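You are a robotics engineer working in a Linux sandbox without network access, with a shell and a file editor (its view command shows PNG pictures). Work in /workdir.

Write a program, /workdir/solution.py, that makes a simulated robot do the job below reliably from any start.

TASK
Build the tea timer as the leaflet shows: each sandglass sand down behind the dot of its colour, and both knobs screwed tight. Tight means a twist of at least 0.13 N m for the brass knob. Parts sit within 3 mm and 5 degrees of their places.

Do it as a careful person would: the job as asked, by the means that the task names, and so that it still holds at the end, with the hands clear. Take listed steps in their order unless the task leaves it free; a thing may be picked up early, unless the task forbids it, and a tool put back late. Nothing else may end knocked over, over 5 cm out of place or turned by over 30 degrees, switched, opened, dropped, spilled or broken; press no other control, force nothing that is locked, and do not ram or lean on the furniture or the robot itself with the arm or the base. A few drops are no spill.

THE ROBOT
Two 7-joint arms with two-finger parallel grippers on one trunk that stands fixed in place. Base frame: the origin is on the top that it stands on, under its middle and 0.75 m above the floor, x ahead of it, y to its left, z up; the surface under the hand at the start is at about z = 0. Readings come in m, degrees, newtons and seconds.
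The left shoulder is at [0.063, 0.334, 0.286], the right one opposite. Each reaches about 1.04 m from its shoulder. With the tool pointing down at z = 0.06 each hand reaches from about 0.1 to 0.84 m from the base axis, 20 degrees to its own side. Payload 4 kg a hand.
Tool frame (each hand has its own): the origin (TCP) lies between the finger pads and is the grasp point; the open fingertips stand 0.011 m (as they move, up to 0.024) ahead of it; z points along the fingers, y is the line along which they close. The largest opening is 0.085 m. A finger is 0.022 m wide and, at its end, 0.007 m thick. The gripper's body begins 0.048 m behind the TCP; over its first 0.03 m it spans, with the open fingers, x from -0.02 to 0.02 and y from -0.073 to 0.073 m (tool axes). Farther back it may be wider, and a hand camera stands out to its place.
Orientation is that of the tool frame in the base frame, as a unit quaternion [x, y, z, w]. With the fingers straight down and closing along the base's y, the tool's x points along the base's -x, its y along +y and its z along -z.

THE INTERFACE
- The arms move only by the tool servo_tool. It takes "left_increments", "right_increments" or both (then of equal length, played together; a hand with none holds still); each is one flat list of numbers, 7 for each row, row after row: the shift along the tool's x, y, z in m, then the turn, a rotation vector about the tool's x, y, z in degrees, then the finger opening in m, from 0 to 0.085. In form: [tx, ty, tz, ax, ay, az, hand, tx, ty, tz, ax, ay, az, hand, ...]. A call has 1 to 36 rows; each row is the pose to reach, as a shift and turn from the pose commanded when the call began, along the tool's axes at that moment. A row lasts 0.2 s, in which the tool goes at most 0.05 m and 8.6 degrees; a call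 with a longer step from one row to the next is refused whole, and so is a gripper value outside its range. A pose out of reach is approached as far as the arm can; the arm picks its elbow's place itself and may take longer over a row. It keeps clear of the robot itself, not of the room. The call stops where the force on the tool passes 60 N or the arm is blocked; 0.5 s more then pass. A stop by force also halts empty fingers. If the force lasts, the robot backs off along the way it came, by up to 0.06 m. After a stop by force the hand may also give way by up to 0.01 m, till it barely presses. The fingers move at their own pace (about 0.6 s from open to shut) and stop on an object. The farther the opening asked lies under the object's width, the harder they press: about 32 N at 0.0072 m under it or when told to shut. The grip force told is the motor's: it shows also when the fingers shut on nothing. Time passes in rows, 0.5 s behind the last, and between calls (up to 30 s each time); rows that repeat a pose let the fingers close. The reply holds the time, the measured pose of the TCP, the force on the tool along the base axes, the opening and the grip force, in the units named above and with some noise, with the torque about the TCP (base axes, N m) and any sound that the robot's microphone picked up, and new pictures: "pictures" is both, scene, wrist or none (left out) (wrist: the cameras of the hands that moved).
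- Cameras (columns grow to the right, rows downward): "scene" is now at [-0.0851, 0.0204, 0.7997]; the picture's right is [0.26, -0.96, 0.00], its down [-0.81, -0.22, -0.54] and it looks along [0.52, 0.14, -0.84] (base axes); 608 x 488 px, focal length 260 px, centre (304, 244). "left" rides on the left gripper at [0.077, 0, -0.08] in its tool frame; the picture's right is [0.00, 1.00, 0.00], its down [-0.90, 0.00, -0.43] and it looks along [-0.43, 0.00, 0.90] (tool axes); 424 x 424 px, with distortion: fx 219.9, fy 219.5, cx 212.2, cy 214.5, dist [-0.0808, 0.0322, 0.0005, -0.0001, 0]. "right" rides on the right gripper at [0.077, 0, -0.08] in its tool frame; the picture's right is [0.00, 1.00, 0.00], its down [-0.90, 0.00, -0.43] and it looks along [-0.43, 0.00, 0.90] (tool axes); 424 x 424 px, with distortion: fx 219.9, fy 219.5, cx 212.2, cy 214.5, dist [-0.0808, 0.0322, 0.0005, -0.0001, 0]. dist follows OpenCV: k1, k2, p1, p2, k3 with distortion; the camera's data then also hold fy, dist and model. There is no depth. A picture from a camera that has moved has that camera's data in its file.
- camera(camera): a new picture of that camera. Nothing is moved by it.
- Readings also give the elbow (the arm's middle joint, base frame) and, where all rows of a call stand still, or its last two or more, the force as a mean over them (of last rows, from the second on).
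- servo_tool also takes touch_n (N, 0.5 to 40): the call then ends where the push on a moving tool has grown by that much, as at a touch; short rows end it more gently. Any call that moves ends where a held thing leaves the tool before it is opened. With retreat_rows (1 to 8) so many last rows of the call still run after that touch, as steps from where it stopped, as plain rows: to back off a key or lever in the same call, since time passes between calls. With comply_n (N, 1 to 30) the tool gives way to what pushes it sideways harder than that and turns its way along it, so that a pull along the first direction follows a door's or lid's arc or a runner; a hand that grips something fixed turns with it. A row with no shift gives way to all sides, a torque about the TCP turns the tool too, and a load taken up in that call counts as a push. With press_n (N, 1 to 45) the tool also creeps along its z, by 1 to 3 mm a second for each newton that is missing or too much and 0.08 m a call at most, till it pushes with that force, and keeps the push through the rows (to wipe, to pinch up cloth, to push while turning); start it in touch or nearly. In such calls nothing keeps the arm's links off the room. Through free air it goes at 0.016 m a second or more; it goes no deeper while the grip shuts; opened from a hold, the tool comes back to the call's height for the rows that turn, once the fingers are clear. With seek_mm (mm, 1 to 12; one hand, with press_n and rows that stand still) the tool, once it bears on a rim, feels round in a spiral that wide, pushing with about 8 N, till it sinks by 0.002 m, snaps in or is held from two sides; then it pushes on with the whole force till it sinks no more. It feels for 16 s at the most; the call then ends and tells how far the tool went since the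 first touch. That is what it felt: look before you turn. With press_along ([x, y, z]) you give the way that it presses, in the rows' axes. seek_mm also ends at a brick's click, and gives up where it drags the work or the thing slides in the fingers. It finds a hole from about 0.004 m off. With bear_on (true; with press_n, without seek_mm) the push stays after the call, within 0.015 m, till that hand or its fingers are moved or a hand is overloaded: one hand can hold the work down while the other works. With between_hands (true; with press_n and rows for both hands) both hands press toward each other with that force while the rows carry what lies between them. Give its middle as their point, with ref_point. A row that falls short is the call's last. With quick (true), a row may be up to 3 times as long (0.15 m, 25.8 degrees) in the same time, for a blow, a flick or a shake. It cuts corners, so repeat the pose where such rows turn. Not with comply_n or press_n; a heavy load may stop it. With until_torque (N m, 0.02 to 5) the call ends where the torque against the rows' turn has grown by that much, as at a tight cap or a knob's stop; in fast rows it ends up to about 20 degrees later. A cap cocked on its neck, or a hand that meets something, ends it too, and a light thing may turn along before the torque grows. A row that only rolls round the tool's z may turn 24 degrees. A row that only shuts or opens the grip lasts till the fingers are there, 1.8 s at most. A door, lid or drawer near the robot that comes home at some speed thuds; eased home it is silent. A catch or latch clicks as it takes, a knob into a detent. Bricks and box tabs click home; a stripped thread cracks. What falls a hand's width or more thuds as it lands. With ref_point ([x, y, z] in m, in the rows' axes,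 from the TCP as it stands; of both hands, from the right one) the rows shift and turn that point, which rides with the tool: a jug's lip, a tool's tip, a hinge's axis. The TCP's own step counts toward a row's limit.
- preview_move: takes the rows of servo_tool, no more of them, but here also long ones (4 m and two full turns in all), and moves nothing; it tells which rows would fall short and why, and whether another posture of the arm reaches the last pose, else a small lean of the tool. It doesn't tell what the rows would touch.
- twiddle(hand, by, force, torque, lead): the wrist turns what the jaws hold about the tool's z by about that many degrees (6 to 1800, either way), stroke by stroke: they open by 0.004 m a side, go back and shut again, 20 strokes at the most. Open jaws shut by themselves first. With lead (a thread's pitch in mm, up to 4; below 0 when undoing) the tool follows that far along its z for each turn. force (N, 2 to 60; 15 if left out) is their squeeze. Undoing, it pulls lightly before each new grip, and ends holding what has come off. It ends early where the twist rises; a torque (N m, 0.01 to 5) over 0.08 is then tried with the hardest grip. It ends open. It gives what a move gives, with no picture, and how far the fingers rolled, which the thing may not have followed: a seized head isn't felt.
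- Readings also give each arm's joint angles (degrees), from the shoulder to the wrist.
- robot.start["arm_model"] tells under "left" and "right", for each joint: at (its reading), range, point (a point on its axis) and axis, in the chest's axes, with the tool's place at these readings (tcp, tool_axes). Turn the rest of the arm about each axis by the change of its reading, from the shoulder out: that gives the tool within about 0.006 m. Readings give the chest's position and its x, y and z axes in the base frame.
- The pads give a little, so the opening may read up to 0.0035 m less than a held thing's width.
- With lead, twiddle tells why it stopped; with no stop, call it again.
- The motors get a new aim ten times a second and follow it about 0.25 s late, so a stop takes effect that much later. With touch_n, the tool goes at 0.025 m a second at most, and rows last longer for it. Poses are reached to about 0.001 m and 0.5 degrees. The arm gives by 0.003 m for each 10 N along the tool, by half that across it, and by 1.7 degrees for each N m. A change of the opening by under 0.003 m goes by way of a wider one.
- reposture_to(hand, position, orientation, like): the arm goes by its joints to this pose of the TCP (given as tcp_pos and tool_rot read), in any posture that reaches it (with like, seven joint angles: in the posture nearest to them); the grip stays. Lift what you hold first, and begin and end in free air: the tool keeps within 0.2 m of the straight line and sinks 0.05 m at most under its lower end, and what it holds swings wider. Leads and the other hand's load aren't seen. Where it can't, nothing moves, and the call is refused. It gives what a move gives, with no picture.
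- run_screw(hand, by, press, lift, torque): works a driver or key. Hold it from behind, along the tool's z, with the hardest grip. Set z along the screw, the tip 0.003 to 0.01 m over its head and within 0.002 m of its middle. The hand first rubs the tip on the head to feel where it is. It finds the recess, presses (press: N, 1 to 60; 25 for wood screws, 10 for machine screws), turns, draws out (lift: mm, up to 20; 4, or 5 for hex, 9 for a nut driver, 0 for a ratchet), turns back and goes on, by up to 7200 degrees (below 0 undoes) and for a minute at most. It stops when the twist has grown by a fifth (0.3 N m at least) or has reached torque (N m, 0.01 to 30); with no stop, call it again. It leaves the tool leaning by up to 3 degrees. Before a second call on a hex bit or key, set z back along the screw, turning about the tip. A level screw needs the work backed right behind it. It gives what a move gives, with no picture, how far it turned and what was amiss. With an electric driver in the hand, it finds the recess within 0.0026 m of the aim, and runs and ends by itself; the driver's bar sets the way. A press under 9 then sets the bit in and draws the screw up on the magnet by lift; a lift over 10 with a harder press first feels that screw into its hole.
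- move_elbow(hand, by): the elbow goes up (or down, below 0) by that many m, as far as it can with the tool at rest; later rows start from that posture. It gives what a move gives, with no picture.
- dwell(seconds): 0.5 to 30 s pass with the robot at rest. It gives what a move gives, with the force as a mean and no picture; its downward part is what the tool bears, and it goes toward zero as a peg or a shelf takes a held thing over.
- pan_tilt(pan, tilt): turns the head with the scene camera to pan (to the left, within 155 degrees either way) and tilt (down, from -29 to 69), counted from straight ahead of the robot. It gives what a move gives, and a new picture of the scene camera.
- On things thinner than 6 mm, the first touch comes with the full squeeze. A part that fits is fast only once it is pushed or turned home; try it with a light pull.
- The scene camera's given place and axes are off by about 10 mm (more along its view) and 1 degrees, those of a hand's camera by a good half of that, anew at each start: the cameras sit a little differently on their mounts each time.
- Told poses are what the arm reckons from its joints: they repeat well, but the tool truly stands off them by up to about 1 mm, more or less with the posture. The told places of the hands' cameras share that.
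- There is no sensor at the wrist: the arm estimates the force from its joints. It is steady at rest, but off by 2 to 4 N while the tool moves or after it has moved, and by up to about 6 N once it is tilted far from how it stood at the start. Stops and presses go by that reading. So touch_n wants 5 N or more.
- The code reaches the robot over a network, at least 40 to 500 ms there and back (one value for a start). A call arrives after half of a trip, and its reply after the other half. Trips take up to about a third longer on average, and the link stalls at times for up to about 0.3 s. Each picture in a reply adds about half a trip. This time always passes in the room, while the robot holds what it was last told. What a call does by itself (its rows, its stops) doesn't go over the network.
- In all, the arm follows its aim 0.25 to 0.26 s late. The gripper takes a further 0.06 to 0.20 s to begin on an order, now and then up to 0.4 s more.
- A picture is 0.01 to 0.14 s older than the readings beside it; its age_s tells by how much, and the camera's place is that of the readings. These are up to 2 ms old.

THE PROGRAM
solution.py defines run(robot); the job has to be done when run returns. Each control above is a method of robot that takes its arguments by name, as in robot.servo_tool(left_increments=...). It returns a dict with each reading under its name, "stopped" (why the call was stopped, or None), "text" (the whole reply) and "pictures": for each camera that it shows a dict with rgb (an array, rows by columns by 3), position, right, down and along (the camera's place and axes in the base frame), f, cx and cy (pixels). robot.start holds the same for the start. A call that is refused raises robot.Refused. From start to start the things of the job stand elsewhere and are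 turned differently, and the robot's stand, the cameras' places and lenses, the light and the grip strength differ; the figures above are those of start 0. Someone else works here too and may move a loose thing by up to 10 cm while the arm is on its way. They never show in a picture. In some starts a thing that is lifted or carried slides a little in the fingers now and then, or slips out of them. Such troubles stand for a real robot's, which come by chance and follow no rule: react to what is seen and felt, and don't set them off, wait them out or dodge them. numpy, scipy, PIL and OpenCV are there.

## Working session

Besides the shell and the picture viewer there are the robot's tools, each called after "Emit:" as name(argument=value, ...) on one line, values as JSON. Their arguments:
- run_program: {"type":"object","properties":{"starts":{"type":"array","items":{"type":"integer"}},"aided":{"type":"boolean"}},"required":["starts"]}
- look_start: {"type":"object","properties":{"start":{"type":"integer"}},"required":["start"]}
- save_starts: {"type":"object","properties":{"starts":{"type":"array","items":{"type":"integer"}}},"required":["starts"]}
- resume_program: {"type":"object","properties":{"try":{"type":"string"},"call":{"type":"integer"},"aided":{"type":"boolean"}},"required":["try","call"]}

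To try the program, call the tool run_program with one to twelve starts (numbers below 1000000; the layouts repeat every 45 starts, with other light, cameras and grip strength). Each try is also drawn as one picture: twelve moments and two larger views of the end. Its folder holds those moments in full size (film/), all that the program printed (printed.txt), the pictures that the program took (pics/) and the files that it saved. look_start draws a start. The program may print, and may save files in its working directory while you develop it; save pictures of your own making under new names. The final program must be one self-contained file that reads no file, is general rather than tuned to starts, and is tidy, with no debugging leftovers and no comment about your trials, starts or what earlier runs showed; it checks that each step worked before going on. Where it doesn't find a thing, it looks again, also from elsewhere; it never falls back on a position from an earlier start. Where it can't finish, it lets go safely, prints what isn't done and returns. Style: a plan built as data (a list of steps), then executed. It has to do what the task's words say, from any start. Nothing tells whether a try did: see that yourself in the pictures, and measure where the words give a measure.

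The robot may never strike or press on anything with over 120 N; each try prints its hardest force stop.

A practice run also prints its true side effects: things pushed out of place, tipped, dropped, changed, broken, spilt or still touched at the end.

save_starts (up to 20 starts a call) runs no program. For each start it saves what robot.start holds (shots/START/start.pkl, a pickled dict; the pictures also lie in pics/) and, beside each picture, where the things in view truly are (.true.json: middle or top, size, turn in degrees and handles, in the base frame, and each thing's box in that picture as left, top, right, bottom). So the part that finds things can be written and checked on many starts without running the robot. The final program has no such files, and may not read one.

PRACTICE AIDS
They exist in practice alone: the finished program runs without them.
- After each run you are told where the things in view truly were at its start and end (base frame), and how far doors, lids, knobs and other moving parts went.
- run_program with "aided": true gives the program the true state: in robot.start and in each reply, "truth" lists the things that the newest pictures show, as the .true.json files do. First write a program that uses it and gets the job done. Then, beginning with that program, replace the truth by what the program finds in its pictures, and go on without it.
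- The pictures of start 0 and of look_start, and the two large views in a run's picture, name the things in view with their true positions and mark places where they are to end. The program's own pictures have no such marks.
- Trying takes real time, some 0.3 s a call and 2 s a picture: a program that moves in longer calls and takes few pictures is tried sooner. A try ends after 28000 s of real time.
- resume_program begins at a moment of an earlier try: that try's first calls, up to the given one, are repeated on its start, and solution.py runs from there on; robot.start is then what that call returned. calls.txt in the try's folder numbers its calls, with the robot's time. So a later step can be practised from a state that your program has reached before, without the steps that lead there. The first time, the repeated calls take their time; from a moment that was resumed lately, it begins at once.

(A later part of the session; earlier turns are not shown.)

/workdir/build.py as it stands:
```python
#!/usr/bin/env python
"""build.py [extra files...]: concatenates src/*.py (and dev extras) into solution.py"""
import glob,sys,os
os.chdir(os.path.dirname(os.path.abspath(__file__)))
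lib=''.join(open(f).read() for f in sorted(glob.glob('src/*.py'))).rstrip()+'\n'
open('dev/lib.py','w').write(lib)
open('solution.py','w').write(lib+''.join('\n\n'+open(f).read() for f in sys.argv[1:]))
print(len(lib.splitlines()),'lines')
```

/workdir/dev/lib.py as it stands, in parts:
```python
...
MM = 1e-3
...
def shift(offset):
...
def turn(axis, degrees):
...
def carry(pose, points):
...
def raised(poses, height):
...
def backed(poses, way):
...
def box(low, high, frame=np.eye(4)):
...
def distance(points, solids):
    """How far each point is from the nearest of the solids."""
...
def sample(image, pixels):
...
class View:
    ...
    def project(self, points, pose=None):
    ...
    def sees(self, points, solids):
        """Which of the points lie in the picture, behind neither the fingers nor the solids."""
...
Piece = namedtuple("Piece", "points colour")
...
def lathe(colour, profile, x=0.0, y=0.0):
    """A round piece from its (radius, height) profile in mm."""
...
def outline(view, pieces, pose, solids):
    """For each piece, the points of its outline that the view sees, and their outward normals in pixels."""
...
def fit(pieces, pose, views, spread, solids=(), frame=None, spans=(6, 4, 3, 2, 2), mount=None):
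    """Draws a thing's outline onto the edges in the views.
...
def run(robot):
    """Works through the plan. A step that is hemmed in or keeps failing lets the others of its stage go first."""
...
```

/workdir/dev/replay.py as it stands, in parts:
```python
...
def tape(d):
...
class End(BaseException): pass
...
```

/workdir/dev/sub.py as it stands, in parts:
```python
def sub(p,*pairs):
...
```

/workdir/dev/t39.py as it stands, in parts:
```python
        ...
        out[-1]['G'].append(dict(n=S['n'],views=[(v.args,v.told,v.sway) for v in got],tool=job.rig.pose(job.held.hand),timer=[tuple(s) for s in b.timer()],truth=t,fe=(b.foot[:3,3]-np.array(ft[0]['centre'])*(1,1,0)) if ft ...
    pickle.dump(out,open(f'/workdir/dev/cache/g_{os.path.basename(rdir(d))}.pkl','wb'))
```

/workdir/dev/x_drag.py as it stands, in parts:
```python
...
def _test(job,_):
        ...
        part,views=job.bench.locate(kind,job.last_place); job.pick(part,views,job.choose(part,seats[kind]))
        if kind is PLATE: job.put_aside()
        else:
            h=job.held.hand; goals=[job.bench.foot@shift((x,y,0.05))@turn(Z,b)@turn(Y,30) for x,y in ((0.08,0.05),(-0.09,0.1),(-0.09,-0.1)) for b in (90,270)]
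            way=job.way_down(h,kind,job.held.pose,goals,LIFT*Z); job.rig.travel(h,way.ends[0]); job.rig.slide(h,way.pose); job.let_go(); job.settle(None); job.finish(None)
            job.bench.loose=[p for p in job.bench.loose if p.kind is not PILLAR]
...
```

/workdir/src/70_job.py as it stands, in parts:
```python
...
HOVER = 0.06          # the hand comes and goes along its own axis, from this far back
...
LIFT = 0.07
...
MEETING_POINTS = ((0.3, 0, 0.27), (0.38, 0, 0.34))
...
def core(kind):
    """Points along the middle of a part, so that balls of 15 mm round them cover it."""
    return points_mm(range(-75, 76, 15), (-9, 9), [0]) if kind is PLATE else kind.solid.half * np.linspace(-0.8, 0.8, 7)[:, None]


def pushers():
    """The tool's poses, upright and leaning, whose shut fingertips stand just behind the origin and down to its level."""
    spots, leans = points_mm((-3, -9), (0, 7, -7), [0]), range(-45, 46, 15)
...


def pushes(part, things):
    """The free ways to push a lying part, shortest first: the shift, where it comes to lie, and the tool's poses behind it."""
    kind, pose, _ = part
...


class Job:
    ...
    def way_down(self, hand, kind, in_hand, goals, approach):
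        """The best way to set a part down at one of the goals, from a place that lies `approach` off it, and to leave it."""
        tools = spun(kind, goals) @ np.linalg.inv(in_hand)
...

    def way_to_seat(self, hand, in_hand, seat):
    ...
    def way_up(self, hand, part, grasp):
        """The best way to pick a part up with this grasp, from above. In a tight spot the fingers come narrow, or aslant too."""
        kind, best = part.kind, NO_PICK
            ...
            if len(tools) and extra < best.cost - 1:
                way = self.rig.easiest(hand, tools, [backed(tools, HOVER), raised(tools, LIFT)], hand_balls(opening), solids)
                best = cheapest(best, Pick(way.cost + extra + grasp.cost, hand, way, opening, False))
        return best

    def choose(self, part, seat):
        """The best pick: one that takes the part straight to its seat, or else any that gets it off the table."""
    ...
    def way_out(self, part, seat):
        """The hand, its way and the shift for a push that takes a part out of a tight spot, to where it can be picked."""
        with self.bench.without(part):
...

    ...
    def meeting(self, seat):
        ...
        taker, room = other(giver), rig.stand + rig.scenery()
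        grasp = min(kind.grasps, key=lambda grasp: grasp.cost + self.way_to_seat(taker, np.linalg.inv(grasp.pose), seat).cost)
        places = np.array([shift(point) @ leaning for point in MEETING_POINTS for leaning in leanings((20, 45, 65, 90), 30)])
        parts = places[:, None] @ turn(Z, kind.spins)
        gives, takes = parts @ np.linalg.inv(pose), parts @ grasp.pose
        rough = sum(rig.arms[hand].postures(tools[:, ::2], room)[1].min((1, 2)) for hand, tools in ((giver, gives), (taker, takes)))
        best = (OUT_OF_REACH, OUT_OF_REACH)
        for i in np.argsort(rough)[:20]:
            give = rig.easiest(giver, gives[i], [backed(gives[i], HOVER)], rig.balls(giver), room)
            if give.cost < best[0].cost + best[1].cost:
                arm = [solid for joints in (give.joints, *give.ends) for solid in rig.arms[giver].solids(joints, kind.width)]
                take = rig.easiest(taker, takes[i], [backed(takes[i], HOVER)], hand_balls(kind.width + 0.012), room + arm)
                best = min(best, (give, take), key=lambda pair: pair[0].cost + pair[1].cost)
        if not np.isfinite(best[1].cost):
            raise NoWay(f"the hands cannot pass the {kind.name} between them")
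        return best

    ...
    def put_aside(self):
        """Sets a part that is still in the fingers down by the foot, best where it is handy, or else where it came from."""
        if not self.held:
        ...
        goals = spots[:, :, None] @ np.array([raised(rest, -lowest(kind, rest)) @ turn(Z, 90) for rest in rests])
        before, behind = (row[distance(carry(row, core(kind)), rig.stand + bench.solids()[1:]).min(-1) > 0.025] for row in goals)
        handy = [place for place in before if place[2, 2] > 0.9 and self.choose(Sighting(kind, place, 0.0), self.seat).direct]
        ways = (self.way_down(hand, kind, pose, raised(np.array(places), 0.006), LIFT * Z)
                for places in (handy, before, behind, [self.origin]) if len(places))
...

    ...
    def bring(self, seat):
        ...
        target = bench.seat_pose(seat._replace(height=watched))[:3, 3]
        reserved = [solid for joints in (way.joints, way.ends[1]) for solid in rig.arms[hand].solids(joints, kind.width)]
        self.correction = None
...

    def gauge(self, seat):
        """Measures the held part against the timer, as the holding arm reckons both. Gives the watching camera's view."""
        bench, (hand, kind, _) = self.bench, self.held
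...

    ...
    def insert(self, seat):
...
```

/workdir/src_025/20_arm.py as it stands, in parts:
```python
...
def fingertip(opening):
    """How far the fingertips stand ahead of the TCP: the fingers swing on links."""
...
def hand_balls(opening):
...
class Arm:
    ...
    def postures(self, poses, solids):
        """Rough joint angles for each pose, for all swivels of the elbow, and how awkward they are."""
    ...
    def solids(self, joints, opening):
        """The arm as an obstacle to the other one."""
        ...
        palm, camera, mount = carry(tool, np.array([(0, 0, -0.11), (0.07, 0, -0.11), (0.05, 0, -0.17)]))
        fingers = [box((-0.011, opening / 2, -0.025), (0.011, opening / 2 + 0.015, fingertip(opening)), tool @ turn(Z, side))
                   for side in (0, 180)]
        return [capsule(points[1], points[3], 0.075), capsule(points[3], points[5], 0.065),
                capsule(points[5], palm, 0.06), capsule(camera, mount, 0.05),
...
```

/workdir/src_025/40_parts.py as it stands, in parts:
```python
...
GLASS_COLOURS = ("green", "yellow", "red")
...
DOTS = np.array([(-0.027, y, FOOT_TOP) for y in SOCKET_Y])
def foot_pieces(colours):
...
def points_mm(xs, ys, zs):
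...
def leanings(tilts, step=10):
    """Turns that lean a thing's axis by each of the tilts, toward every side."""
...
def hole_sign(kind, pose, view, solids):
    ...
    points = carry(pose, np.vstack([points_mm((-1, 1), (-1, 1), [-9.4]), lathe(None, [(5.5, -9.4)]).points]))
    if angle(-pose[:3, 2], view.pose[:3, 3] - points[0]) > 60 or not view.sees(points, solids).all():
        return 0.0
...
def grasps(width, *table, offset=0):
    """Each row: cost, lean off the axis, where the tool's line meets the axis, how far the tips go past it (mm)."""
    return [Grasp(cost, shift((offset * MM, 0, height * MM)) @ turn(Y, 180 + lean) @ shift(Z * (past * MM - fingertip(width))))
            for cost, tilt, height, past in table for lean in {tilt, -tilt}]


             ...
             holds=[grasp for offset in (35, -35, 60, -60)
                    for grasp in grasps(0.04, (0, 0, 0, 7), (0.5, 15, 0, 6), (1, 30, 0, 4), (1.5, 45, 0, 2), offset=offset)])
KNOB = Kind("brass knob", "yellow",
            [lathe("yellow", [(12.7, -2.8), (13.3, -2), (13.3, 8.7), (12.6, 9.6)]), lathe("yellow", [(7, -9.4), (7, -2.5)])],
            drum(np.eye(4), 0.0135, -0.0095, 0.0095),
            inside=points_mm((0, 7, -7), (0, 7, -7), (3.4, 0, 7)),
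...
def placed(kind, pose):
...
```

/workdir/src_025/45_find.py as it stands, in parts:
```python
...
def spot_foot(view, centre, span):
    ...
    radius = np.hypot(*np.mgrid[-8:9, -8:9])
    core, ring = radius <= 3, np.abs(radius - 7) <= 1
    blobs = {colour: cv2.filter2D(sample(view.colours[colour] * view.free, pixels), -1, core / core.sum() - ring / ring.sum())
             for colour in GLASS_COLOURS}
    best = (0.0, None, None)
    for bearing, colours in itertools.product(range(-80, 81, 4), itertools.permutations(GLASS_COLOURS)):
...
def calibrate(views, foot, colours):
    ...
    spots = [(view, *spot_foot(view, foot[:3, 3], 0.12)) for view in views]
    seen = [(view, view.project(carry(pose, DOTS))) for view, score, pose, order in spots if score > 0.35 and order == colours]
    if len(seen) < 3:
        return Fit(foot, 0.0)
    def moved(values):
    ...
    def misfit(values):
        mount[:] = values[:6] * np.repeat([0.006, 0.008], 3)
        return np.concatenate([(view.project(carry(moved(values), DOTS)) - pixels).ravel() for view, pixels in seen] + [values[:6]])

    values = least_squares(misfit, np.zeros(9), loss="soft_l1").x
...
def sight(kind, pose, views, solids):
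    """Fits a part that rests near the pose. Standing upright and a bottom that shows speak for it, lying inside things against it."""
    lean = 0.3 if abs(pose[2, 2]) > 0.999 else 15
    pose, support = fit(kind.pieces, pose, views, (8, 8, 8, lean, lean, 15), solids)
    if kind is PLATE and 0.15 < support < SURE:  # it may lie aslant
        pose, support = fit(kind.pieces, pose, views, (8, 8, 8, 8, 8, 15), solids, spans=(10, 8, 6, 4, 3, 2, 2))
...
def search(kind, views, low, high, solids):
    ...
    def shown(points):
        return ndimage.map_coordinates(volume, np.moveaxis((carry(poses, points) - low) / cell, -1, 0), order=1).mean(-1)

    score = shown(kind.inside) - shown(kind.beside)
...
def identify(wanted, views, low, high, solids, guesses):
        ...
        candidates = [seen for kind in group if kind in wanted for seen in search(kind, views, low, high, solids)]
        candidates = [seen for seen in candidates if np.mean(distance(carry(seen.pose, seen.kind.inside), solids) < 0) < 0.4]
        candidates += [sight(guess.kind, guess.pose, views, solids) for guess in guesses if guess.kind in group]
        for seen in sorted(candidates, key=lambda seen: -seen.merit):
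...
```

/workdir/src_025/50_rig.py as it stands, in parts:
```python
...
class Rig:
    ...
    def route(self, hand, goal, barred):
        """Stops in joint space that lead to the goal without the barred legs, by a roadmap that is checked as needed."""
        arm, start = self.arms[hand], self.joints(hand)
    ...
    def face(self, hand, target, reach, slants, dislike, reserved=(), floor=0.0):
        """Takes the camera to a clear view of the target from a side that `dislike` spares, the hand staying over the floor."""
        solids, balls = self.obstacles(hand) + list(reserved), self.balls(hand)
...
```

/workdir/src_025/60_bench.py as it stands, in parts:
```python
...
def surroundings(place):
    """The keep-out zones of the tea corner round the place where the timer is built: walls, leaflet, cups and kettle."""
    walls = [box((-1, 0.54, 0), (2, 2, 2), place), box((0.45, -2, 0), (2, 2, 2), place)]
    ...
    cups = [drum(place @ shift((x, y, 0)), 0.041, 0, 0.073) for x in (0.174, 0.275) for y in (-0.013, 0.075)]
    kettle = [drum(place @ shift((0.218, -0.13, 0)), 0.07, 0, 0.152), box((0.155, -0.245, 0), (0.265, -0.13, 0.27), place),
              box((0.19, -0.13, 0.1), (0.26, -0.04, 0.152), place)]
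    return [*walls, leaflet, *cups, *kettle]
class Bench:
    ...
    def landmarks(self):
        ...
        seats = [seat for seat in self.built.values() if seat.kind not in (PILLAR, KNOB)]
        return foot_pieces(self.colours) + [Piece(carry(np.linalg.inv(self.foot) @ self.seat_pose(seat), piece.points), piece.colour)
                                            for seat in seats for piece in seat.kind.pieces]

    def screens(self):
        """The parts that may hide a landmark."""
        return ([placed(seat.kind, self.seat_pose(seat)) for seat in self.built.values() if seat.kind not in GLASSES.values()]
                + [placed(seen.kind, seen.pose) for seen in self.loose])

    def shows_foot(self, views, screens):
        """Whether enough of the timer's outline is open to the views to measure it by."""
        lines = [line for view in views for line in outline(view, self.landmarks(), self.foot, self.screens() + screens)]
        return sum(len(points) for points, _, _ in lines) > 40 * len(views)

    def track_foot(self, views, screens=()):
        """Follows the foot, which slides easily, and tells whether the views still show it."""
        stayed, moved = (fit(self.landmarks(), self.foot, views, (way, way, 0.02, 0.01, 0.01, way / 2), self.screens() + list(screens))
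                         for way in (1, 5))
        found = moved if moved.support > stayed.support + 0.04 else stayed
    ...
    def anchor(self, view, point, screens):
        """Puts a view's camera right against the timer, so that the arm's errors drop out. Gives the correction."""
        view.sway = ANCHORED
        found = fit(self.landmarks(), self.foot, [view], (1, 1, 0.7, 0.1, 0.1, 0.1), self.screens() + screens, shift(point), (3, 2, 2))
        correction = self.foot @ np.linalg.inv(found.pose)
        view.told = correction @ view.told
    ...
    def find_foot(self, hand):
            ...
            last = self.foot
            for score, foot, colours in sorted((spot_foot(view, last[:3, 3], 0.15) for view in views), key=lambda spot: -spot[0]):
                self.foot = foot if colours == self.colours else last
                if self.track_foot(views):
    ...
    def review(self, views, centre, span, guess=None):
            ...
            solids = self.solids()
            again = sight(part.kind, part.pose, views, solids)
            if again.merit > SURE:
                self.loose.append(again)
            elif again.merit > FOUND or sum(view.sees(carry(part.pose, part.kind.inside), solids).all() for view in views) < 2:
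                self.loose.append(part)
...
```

```bash
cd /workdir && while pgrep -f kinsim.py >/dev/null; do sleep 5; [ $((++i)) -gt 110 ] && break; done; wc -l /tmp/ks2.out; cat > /tmp/e.py <<'EOF'
import sys; sys.path.insert(0,'/workdir/dev')
from sub import sub
sub('src/20_arm.py',
('''        fingers = [box((-0.011, opening / 2, -0.025), (0.011, opening / 2 + 0.015, fingertip(opening)), tool @ turn(Z, side))
                   for side in (0, 180)]
''','''        low, high = (-0.011, opening / 2, -0.025), (0.011, opening / 2 + 0.015, fingertip(opening))
        fingers = [box(low, high, tool @ turn(Z, side)) for side in (0, 180)]
'''))
sub('src/40_parts.py',
("@ turn(Y, 180 + lean) @ shift(Z * (past * MM - fingertip(width))))\n","@ turn(Y, 180 + lean)\n                  @ shift(Z * (past * MM - fingertip(width))))\n"),
("(1, 30, 0, 4), (1.5, 45, 0, 2), offset=offset)])","(1, 30, 0, 4), (1.5, 45, 0, 2),\n                                        offset=offset)])"),
('(12.6, 9.6)]), lathe("yellow", [(7, -9.4)','(12.6, 9.6)]),\n             lathe("yellow", [(7, -9.4)'))
sub('src/45_find.py',
(("    core, ring = radius","    best = (0.0"),'''    disc, ring = radius <= 3, np.abs(radius - 7) <= 1
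    kernel = disc / disc.sum() - ring / ring.sum()
    blobs = {colour: cv2.filter2D(sample(view.colours[colour] * view.free, pixels), -1, kernel)
             for colour in GLASS_COLOURS}
'''),
("in spots if score > 0.35 and order == colours]","in spots\n            if score > 0.35 and order == colours]"),
("        return np.concatenate([(view.project(carry(moved(values), DOTS)) - pixels).ravel() for view, pixels in seen] + [values[:6]])\n",
 "        dots = carry(moved(values), DOTS)\n        return np.concatenate([(view.project(dots) - pixels).ravel() for view, pixels in seen] + [values[:6]])\n"),
('''"""Fits a part that rests near the pose. Standing upright and a bottom that shows speak for it, lying inside things against it."""''',
 '''"""Fits a part that rests near the pose.

    Standing upright and a bottom that shows speak for the fit; lying inside other things speaks against it.
    """'''),
("        return ndimage.map_coordinates(volume, np.moveaxis((carry(poses, points) - low) / cell, -1, 0), order=1).mean(-1)\n",
 "        cells = np.moveaxis((carry(poses, points) - low) / cell, -1, 0)\n        return ndimage.map_coordinates(volume, cells, order=1).mean(-1)\n"),
("for seen in candidates if np.mean(","for seen in candidates\n                      if np.mean("))
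sub('src/50_rig.py',
('''"""Stops in joint space that lead to the goal without the barred legs, by a roadmap that is checked as needed."""''',
 '''"""Stops in joint space that lead to the goal without the barred legs, from a roadmap checked as needed."""'''),
('''"""Takes the camera to a clear view of the target from a side that `dislike` spares, the hand staying over the floor."""''',
 '''"""Takes the camera to a clear view of the target from a side that `dislike` spares, the hand over `floor`."""'''))
sub('src/60_bench.py',
('''"""The keep-out zones of the tea corner round the place where the timer is built: walls, leaflet, cups and kettle."""''',
 '''"""The keep-out zones round the place where the timer is built: walls, leaflet, cups and kettle."""'''),
("0.07, 0, 0.152), box((0.155,","0.07, 0, 0.152),\n              box((0.155,"),
(("        return foot_pieces(self.colours) + [Piece(","    def screens"),'''        to_foot = np.linalg.inv(self.foot)
        return foot_pieces(self.colours) + [Piece(carry(to_foot @ self.seat_pose(seat), piece.points), piece.colour)
                                            for seat in seats for piece in seat.kind.pieces]

'''),
(("        return ([placed(seat.kind, self.seat_pose(seat)) for seat in self.built.values() if seat.kind not in GLASSES","    def shows_foot"),
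'''        seats = [seat for seat in self.built.values() if seat.kind not in GLASSES.values()]
        return ([placed(seat.kind, self.seat_pose(seat)) for seat in seats]
                + [placed(seen.kind, seen.pose) for seen in self.loose])

'''),
("        lines = [line for view in views for line in outline(view, self.landmarks(), self.foot, self.screens() + screens)]\n",
 "        screens = self.screens() + screens\n        lines = [line for view in views for line in outline(view, self.landmarks(), self.foot, screens)]\n"),
("        stayed, moved = (fit(self.landmarks(), self.foot, views, (way, way, 0.02, 0.01, 0.01, way / 2), self.screens() + list(screens))\n",
 "        screens = self.screens() + list(screens)\n        stayed, moved = (fit(self.landmarks(), self.foot, views, (way, way, 0.02, 0.01, 0.01, way / 2), screens)\n"),
("        view.sway = ANCHORED\n        found = fit(self.landmarks(), self.foot, [view], (1, 1, 0.7, 0.1, 0.1, 0.1), self.screens() + screens, shift(point), (3, 2, 2))\n",
 "        view.sway, screens = ANCHORED, self.screens() + screens\n        found = fit(self.landmarks(), self.foot, [view], (1, 1, 0.7, 0.1, 0.1, 0.1), screens, shift(point), (3, 2, 2))\n"),
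("            for score, foot, colours in sorted((spot_foot(view, last[:3, 3], 0.15) for view in views), key=lambda spot: -spot[0]):\n",
 "            spots = [spot_foot(view, last[:3, 3], 0.15) for view in views]\n            for _, foot, colours in sorted(spots, key=lambda spot: -spot[0]):\n"),
("            again = sight(part.kind, part.pose, views, solids)\n","            again, points = sight(part.kind, part.pose, views, solids), carry(part.pose, part.kind.inside)\n"),
("view.sees(carry(part.pose, part.kind.inside), solids).all()","view.sees(points, solids).all()"))
sub('src/70_job.py',
("    return points_mm(range(-75, 76, 15), (-9, 9), [0]) if kind is PLATE else kind.solid.half * np.linspace(-0.8, 0.8, 7)[:, None]\n",
 "    if kind is PLATE:\n        return points_mm(range(-75, 76, 15), (-9, 9), [0])\n    return kind.solid.half * np.linspace(-0.8, 0.8, 7)[:, None]\n"),
('''"""The tool's poses, upright and leaning, whose shut fingertips stand just behind the origin and down to its level."""''',
 '''"""The tool's poses, upright and leaning, whose shut fingertips come down just behind the origin."""'''),
('''"""The free ways to push a lying part, shortest first: the shift, where it comes to lie, and the tool's poses behind it."""''',
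 '''"""The free ways to push a lying part, shortest first: the shift, the part's pose after it, the tool's before."""'''),
('''"""The best way to set a part down at one of the goals, from a place that lies `approach` off it, and to leave it."""''',
 '''"""The best way to set a part down at one of the goals, coming from `approach` off it, and to leave it."""'''),
('''"""The best way to pick a part up with this grasp, from above. In a tight spot the fingers come narrow, or aslant too."""''',
 '''"""The best way to pick a part up with this grasp. In a tight spot the fingers come narrow, or aslant too."""'''),
("                way = self.rig.easiest(hand, tools, [backed(tools, HOVER), raised(tools, LIFT)], hand_balls(opening), solids)\n",
 "                ends = [backed(tools, HOVER), raised(tools, LIFT)]\n                way = self.rig.easiest(hand, tools, ends, hand_balls(opening), solids)\n"),
('''"""The hand, its way and the shift for a push that takes a part out of a tight spot, to where it can be picked."""''',
 '''"""The hand, its way and the shift for a push that takes a part from a tight spot to where it can be picked."""'''),
(("        grasp = min(kind.grasps, key=lambda grasp: grasp.cost + self.way_to_seat(taker","        if not np.isfinite(best[1].cost)"),
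'''        grasp = min(kind.grasps,
                    key=lambda grasp: grasp.cost + self.way_to_seat(taker, np.linalg.inv(grasp.pose), seat).cost)
        places = np.concatenate([shift(point) @ leanings((20, 45, 65, 90), 30) for point in MEETING_POINTS])
        parts = places[:, None] @ turn(Z, kind.spins)
        gives, takes = parts @ np.linalg.inv(pose), parts @ grasp.pose
        rough = sum(rig.arms[hand].postures(tools[:, ::2], room)[1].min((1, 2))
                    for hand, tools in ((giver, gives), (taker, takes)))
        best, balls = (OUT_OF_REACH, OUT_OF_REACH), hand_balls(kind.width + 0.012)
        for i in np.argsort(rough)[:20]:
            give = rig.easiest(giver, gives[i], [backed(gives[i], HOVER)], rig.balls(giver), room)
            if give.cost < best[0].cost + best[1].cost:
                arm = rig.arms[giver].solids(give.joints, kind.width) + rig.arms[giver].solids(give.ends[0], kind.width)
                take = rig.easiest(taker, takes[i], [backed(takes[i], HOVER)], balls, room + arm)
                best = min(best, (give, take), key=lambda pair: pair[0].cost + pair[1].cost)
'''),
('''"""Sets a part that is still in the fingers down by the foot, best where it is handy, or else where it came from."""''',
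 '''"""Sets a part that is still in the fingers down by the foot, if possible handy, or where it came from."""'''),
(("        before, behind = (row[distance(","        ways = (self.way_down(hand, kind, pose, raised(np"),
'''        free = distance(carry(goals, core(kind)), rig.stand + bench.solids()[1:]).min(-1) > 0.025
        before, behind = goals[0][free[0]], goals[1][free[1]]
        handy = [place for place in before
                 if place[2, 2] > 0.9 and self.choose(Sighting(kind, place, 0.0), self.seat).direct]
'''),
(("        reserved = [solid for joints in (way.joints, way.ends[1])","    def gauge("),
'''        arm, closing = rig.arms[hand], way.pose[:3, 1]
        reserved = arm.solids(way.joints, kind.width) + arm.solids(way.ends[1], kind.width)
        self.correction = None
        for reach in (0.21, 0.35):
            if rig.face(other(hand), target, reach, (45, 58, 70), lambda rays: 3 - 3 * abs(rays @ closing), reserved):
                break

'''),
('''"""Measures the held part against the timer, as the holding arm reckons both. Gives the watching camera's view."""''',
 '''"""Measures the held part against the timer, as the holding arm reckons both. Gives the other hand's view."""'''))
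EOF
if ! pgrep -f kinsim.py >/dev/null; then python /tmp/e.py && python build.py; awk 'length>120{print FILENAME":"FNR":"$0}' src/*.py; fi; grep -E "T[0-9]|Error|\[|Not done" /tmp/ks2.out | cut -c1-300 | head -5; for f in /tmp/ks.out /tmp/ks2.out; do sed 's/||.*//' $f | sort -n > $f.s; done; diff /tmp/ks.out.s /tmp/ks2.out.s | grep '^>' | cut -c1-110; cat dev/replay.py
```

```text
0 /tmp/ks2.out
"""replay.py RUN_DIR : runs the current solution.py against a tape (as long as the calls stay the same)"""
import pickle,sys,os,glob,numpy as np
def tape(d):
    if not os.path.isdir(d): d=sorted(glob.glob(f'/workdir/runs/*_start{d}'))[-1]
    with open(d+'/tape.pkl','rb') as f:
        while True:
            try: yield pickle.load(f)
            except EOFError: return
class End(BaseException): pass
class Tape:
    class Refused(Exception): pass
    def __init__(s,d,stop=None): s.it=tape(d); s.start=next(s.it)[2]; s.n=0; s.stop=stop
    def __getattr__(s,name):
        def call(**a):
            s.n+=1; x=next(s.it,None)
            if x is None or x[0]!=name or s.n==s.stop: raise End(f'tape differs at {s.n}: {name} vs {x and x[0]}')
            if isinstance(x[2],str): raise s.Refused(x[2])
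            return x[2]
        return call
```

```bash
cd /workdir && ps aux | grep "kinsim.py [0-9]" | grep -v grep | awk '{print $NF}' | tr '\n' ' '; i=0; while pgrep -f "python kinsim.py" >/dev/null; do sleep 5; [ $((++i)) -gt 110 ] && break; done; wc -l /tmp/ks2.out; pgrep -af kinsim | cut -c1-120
```

```text
33 33 34 34 45 /tmp/ks2.out
```

```bash
cd /workdir && grep -E "T[0-9]|Error|\[|Not done" /tmp/ks2.out | cut -c1-300 | head -5; for f in /tmp/ks.out /tmp/ks2.out; do sed 's/||.*//' $f | sort -n > $f.s; done; diff /tmp/ks.out.s /tmp/ks2.out.s | grep '^>' | cut -c1-110; grep -o "[0-9]*cpu" /tmp/ks.out | sort -n | sed -n '23p'; grep -o "[0-9]*cpu" /tmp/ks2.out | sort -n | sed -n '23p'; rm -rf src_026pre; cp -r src src_026pre; python /tmp/e.py && python build.py; awk 'length>120{print FILENAME":"FNR":"$0}' src/*.py
```

```text
> 19  | ye r0:0.5 w25/70/30 | gr r90:6.3 PASS 0.7+0.4 w30/45/5 | re r90:6.4 PASS 0.6+0.4 w30/45/15 | pi l0:1.0
20cpu
38cpu
1771 lines
```

```bash
cd /workdir/dev && cat > t62.py <<'EOF'
"""t62.py dir : replays a tape with the current lib and tells how far the calls stay the same"""
import lib,sys,numpy as np
from replay import tape,End
class T:
    class Refused(Exception): pass
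    def __init__(s,d): s.it=tape(d); s.start=next(s.it)[2]; s.n=0; s.worst=0
    def __getattr__(s,name):
        def call(**a):
            s.n+=1; x=next(s.it,None)
            if x is None or x[0]!=name or set(a)!=set(x[1]): raise End(f'{name} vs {x and x[0]}')
            for k,v in a.items():
                if isinstance(v,list):
                    if len(v)!=len(x[1][k]): raise End('rows differ')
                    s.worst=max(s.worst,np.abs(np.subtract(v,x[1][k])).max())
            if s.worst>0.05: raise End('values differ')
            if isinstance(x[2],str): raise s.Refused(x[2])
            return x[2]
        return call
t=T(sys.argv[1])
try: lib.run(t)
except End as e: print(sys.argv[1],'same up to call',t.n,e,t.worst)
EOF
export OMP_NUM_THREADS=1; (timeout 500 python t62.py 1621 & timeout 500 python t62.py 1642; wait); grep -h DROP ../runs/025_start1621/log.txt ../runs/025_start1642/log.txt; (python t61.py & (python kinsim.py 19 | cut -c1-260); wait)
```

```text
1642 same up to call 310 camera vs servo_tool 0
1621 same up to call 298 camera vs servo_tool 0
[298 t618] DROP [327.4  40.  170.6]
[310 t670] DROP [279.9 -57.8 183.7]
1642 top plate 2 0.1 [-85.7 -99.4  11.6] 2s
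1621 top plate 5 0.2 [-85.4  49.3  11.6] 3s
1636 top plate 5 0.1 [-84.7 100.2  11.5] 2s
1543 pillar 4 inf False 2s
1543 pillar 14 0.7 [-84.5 -50.9  15.7] 2s
1566 pillar 5 inf False 1s
1566 pillar 19 0.3 [-85.4  99.6  15.7] 1s
19  | ye r0:0.5 w25/70/30 | gr r90:6.3 PASS 0.7+0.4 w30/45/5 | re r90:6.4 PASS 0.6+0.4 w30/45/15 | pi l0:1.0 w25/58/40 | pi l0:0.5 w25/70/60 | to l0:0.9 w26/54/40 | br l0:1.4 w21/70/55 | br l0:0.5 w21/70/50 || 288c 751s 36cpu
```

```bash
cd /workdir && python build.py && cmp solution.py dev/lib.py && rm -rf src_026 src_026pre && cp -r src src_026 && cp solution.py dev/solution_026.py && grep -nE "open\(|pickle|truth|print\(|import " solution.py
```

```text
1771 lines
8:import contextlib
9:import itertools
10:from collections import Counter, namedtuple
11:from dataclasses import dataclass
13:import cv2
14:import numpy as np
15:from scipy import ndimage
16:from scipy.optimize import least_squares
17:from scipy.sparse.csgraph import dijkstra
18:from scipy.spatial.transform import Rotation
1762:            print(f"Try {tries[step]} to {step.what}: {trouble}.")
1769:                print(f"Not done: {'; '.join(left)}.")
1771:    print("The tea timer is built.")
```

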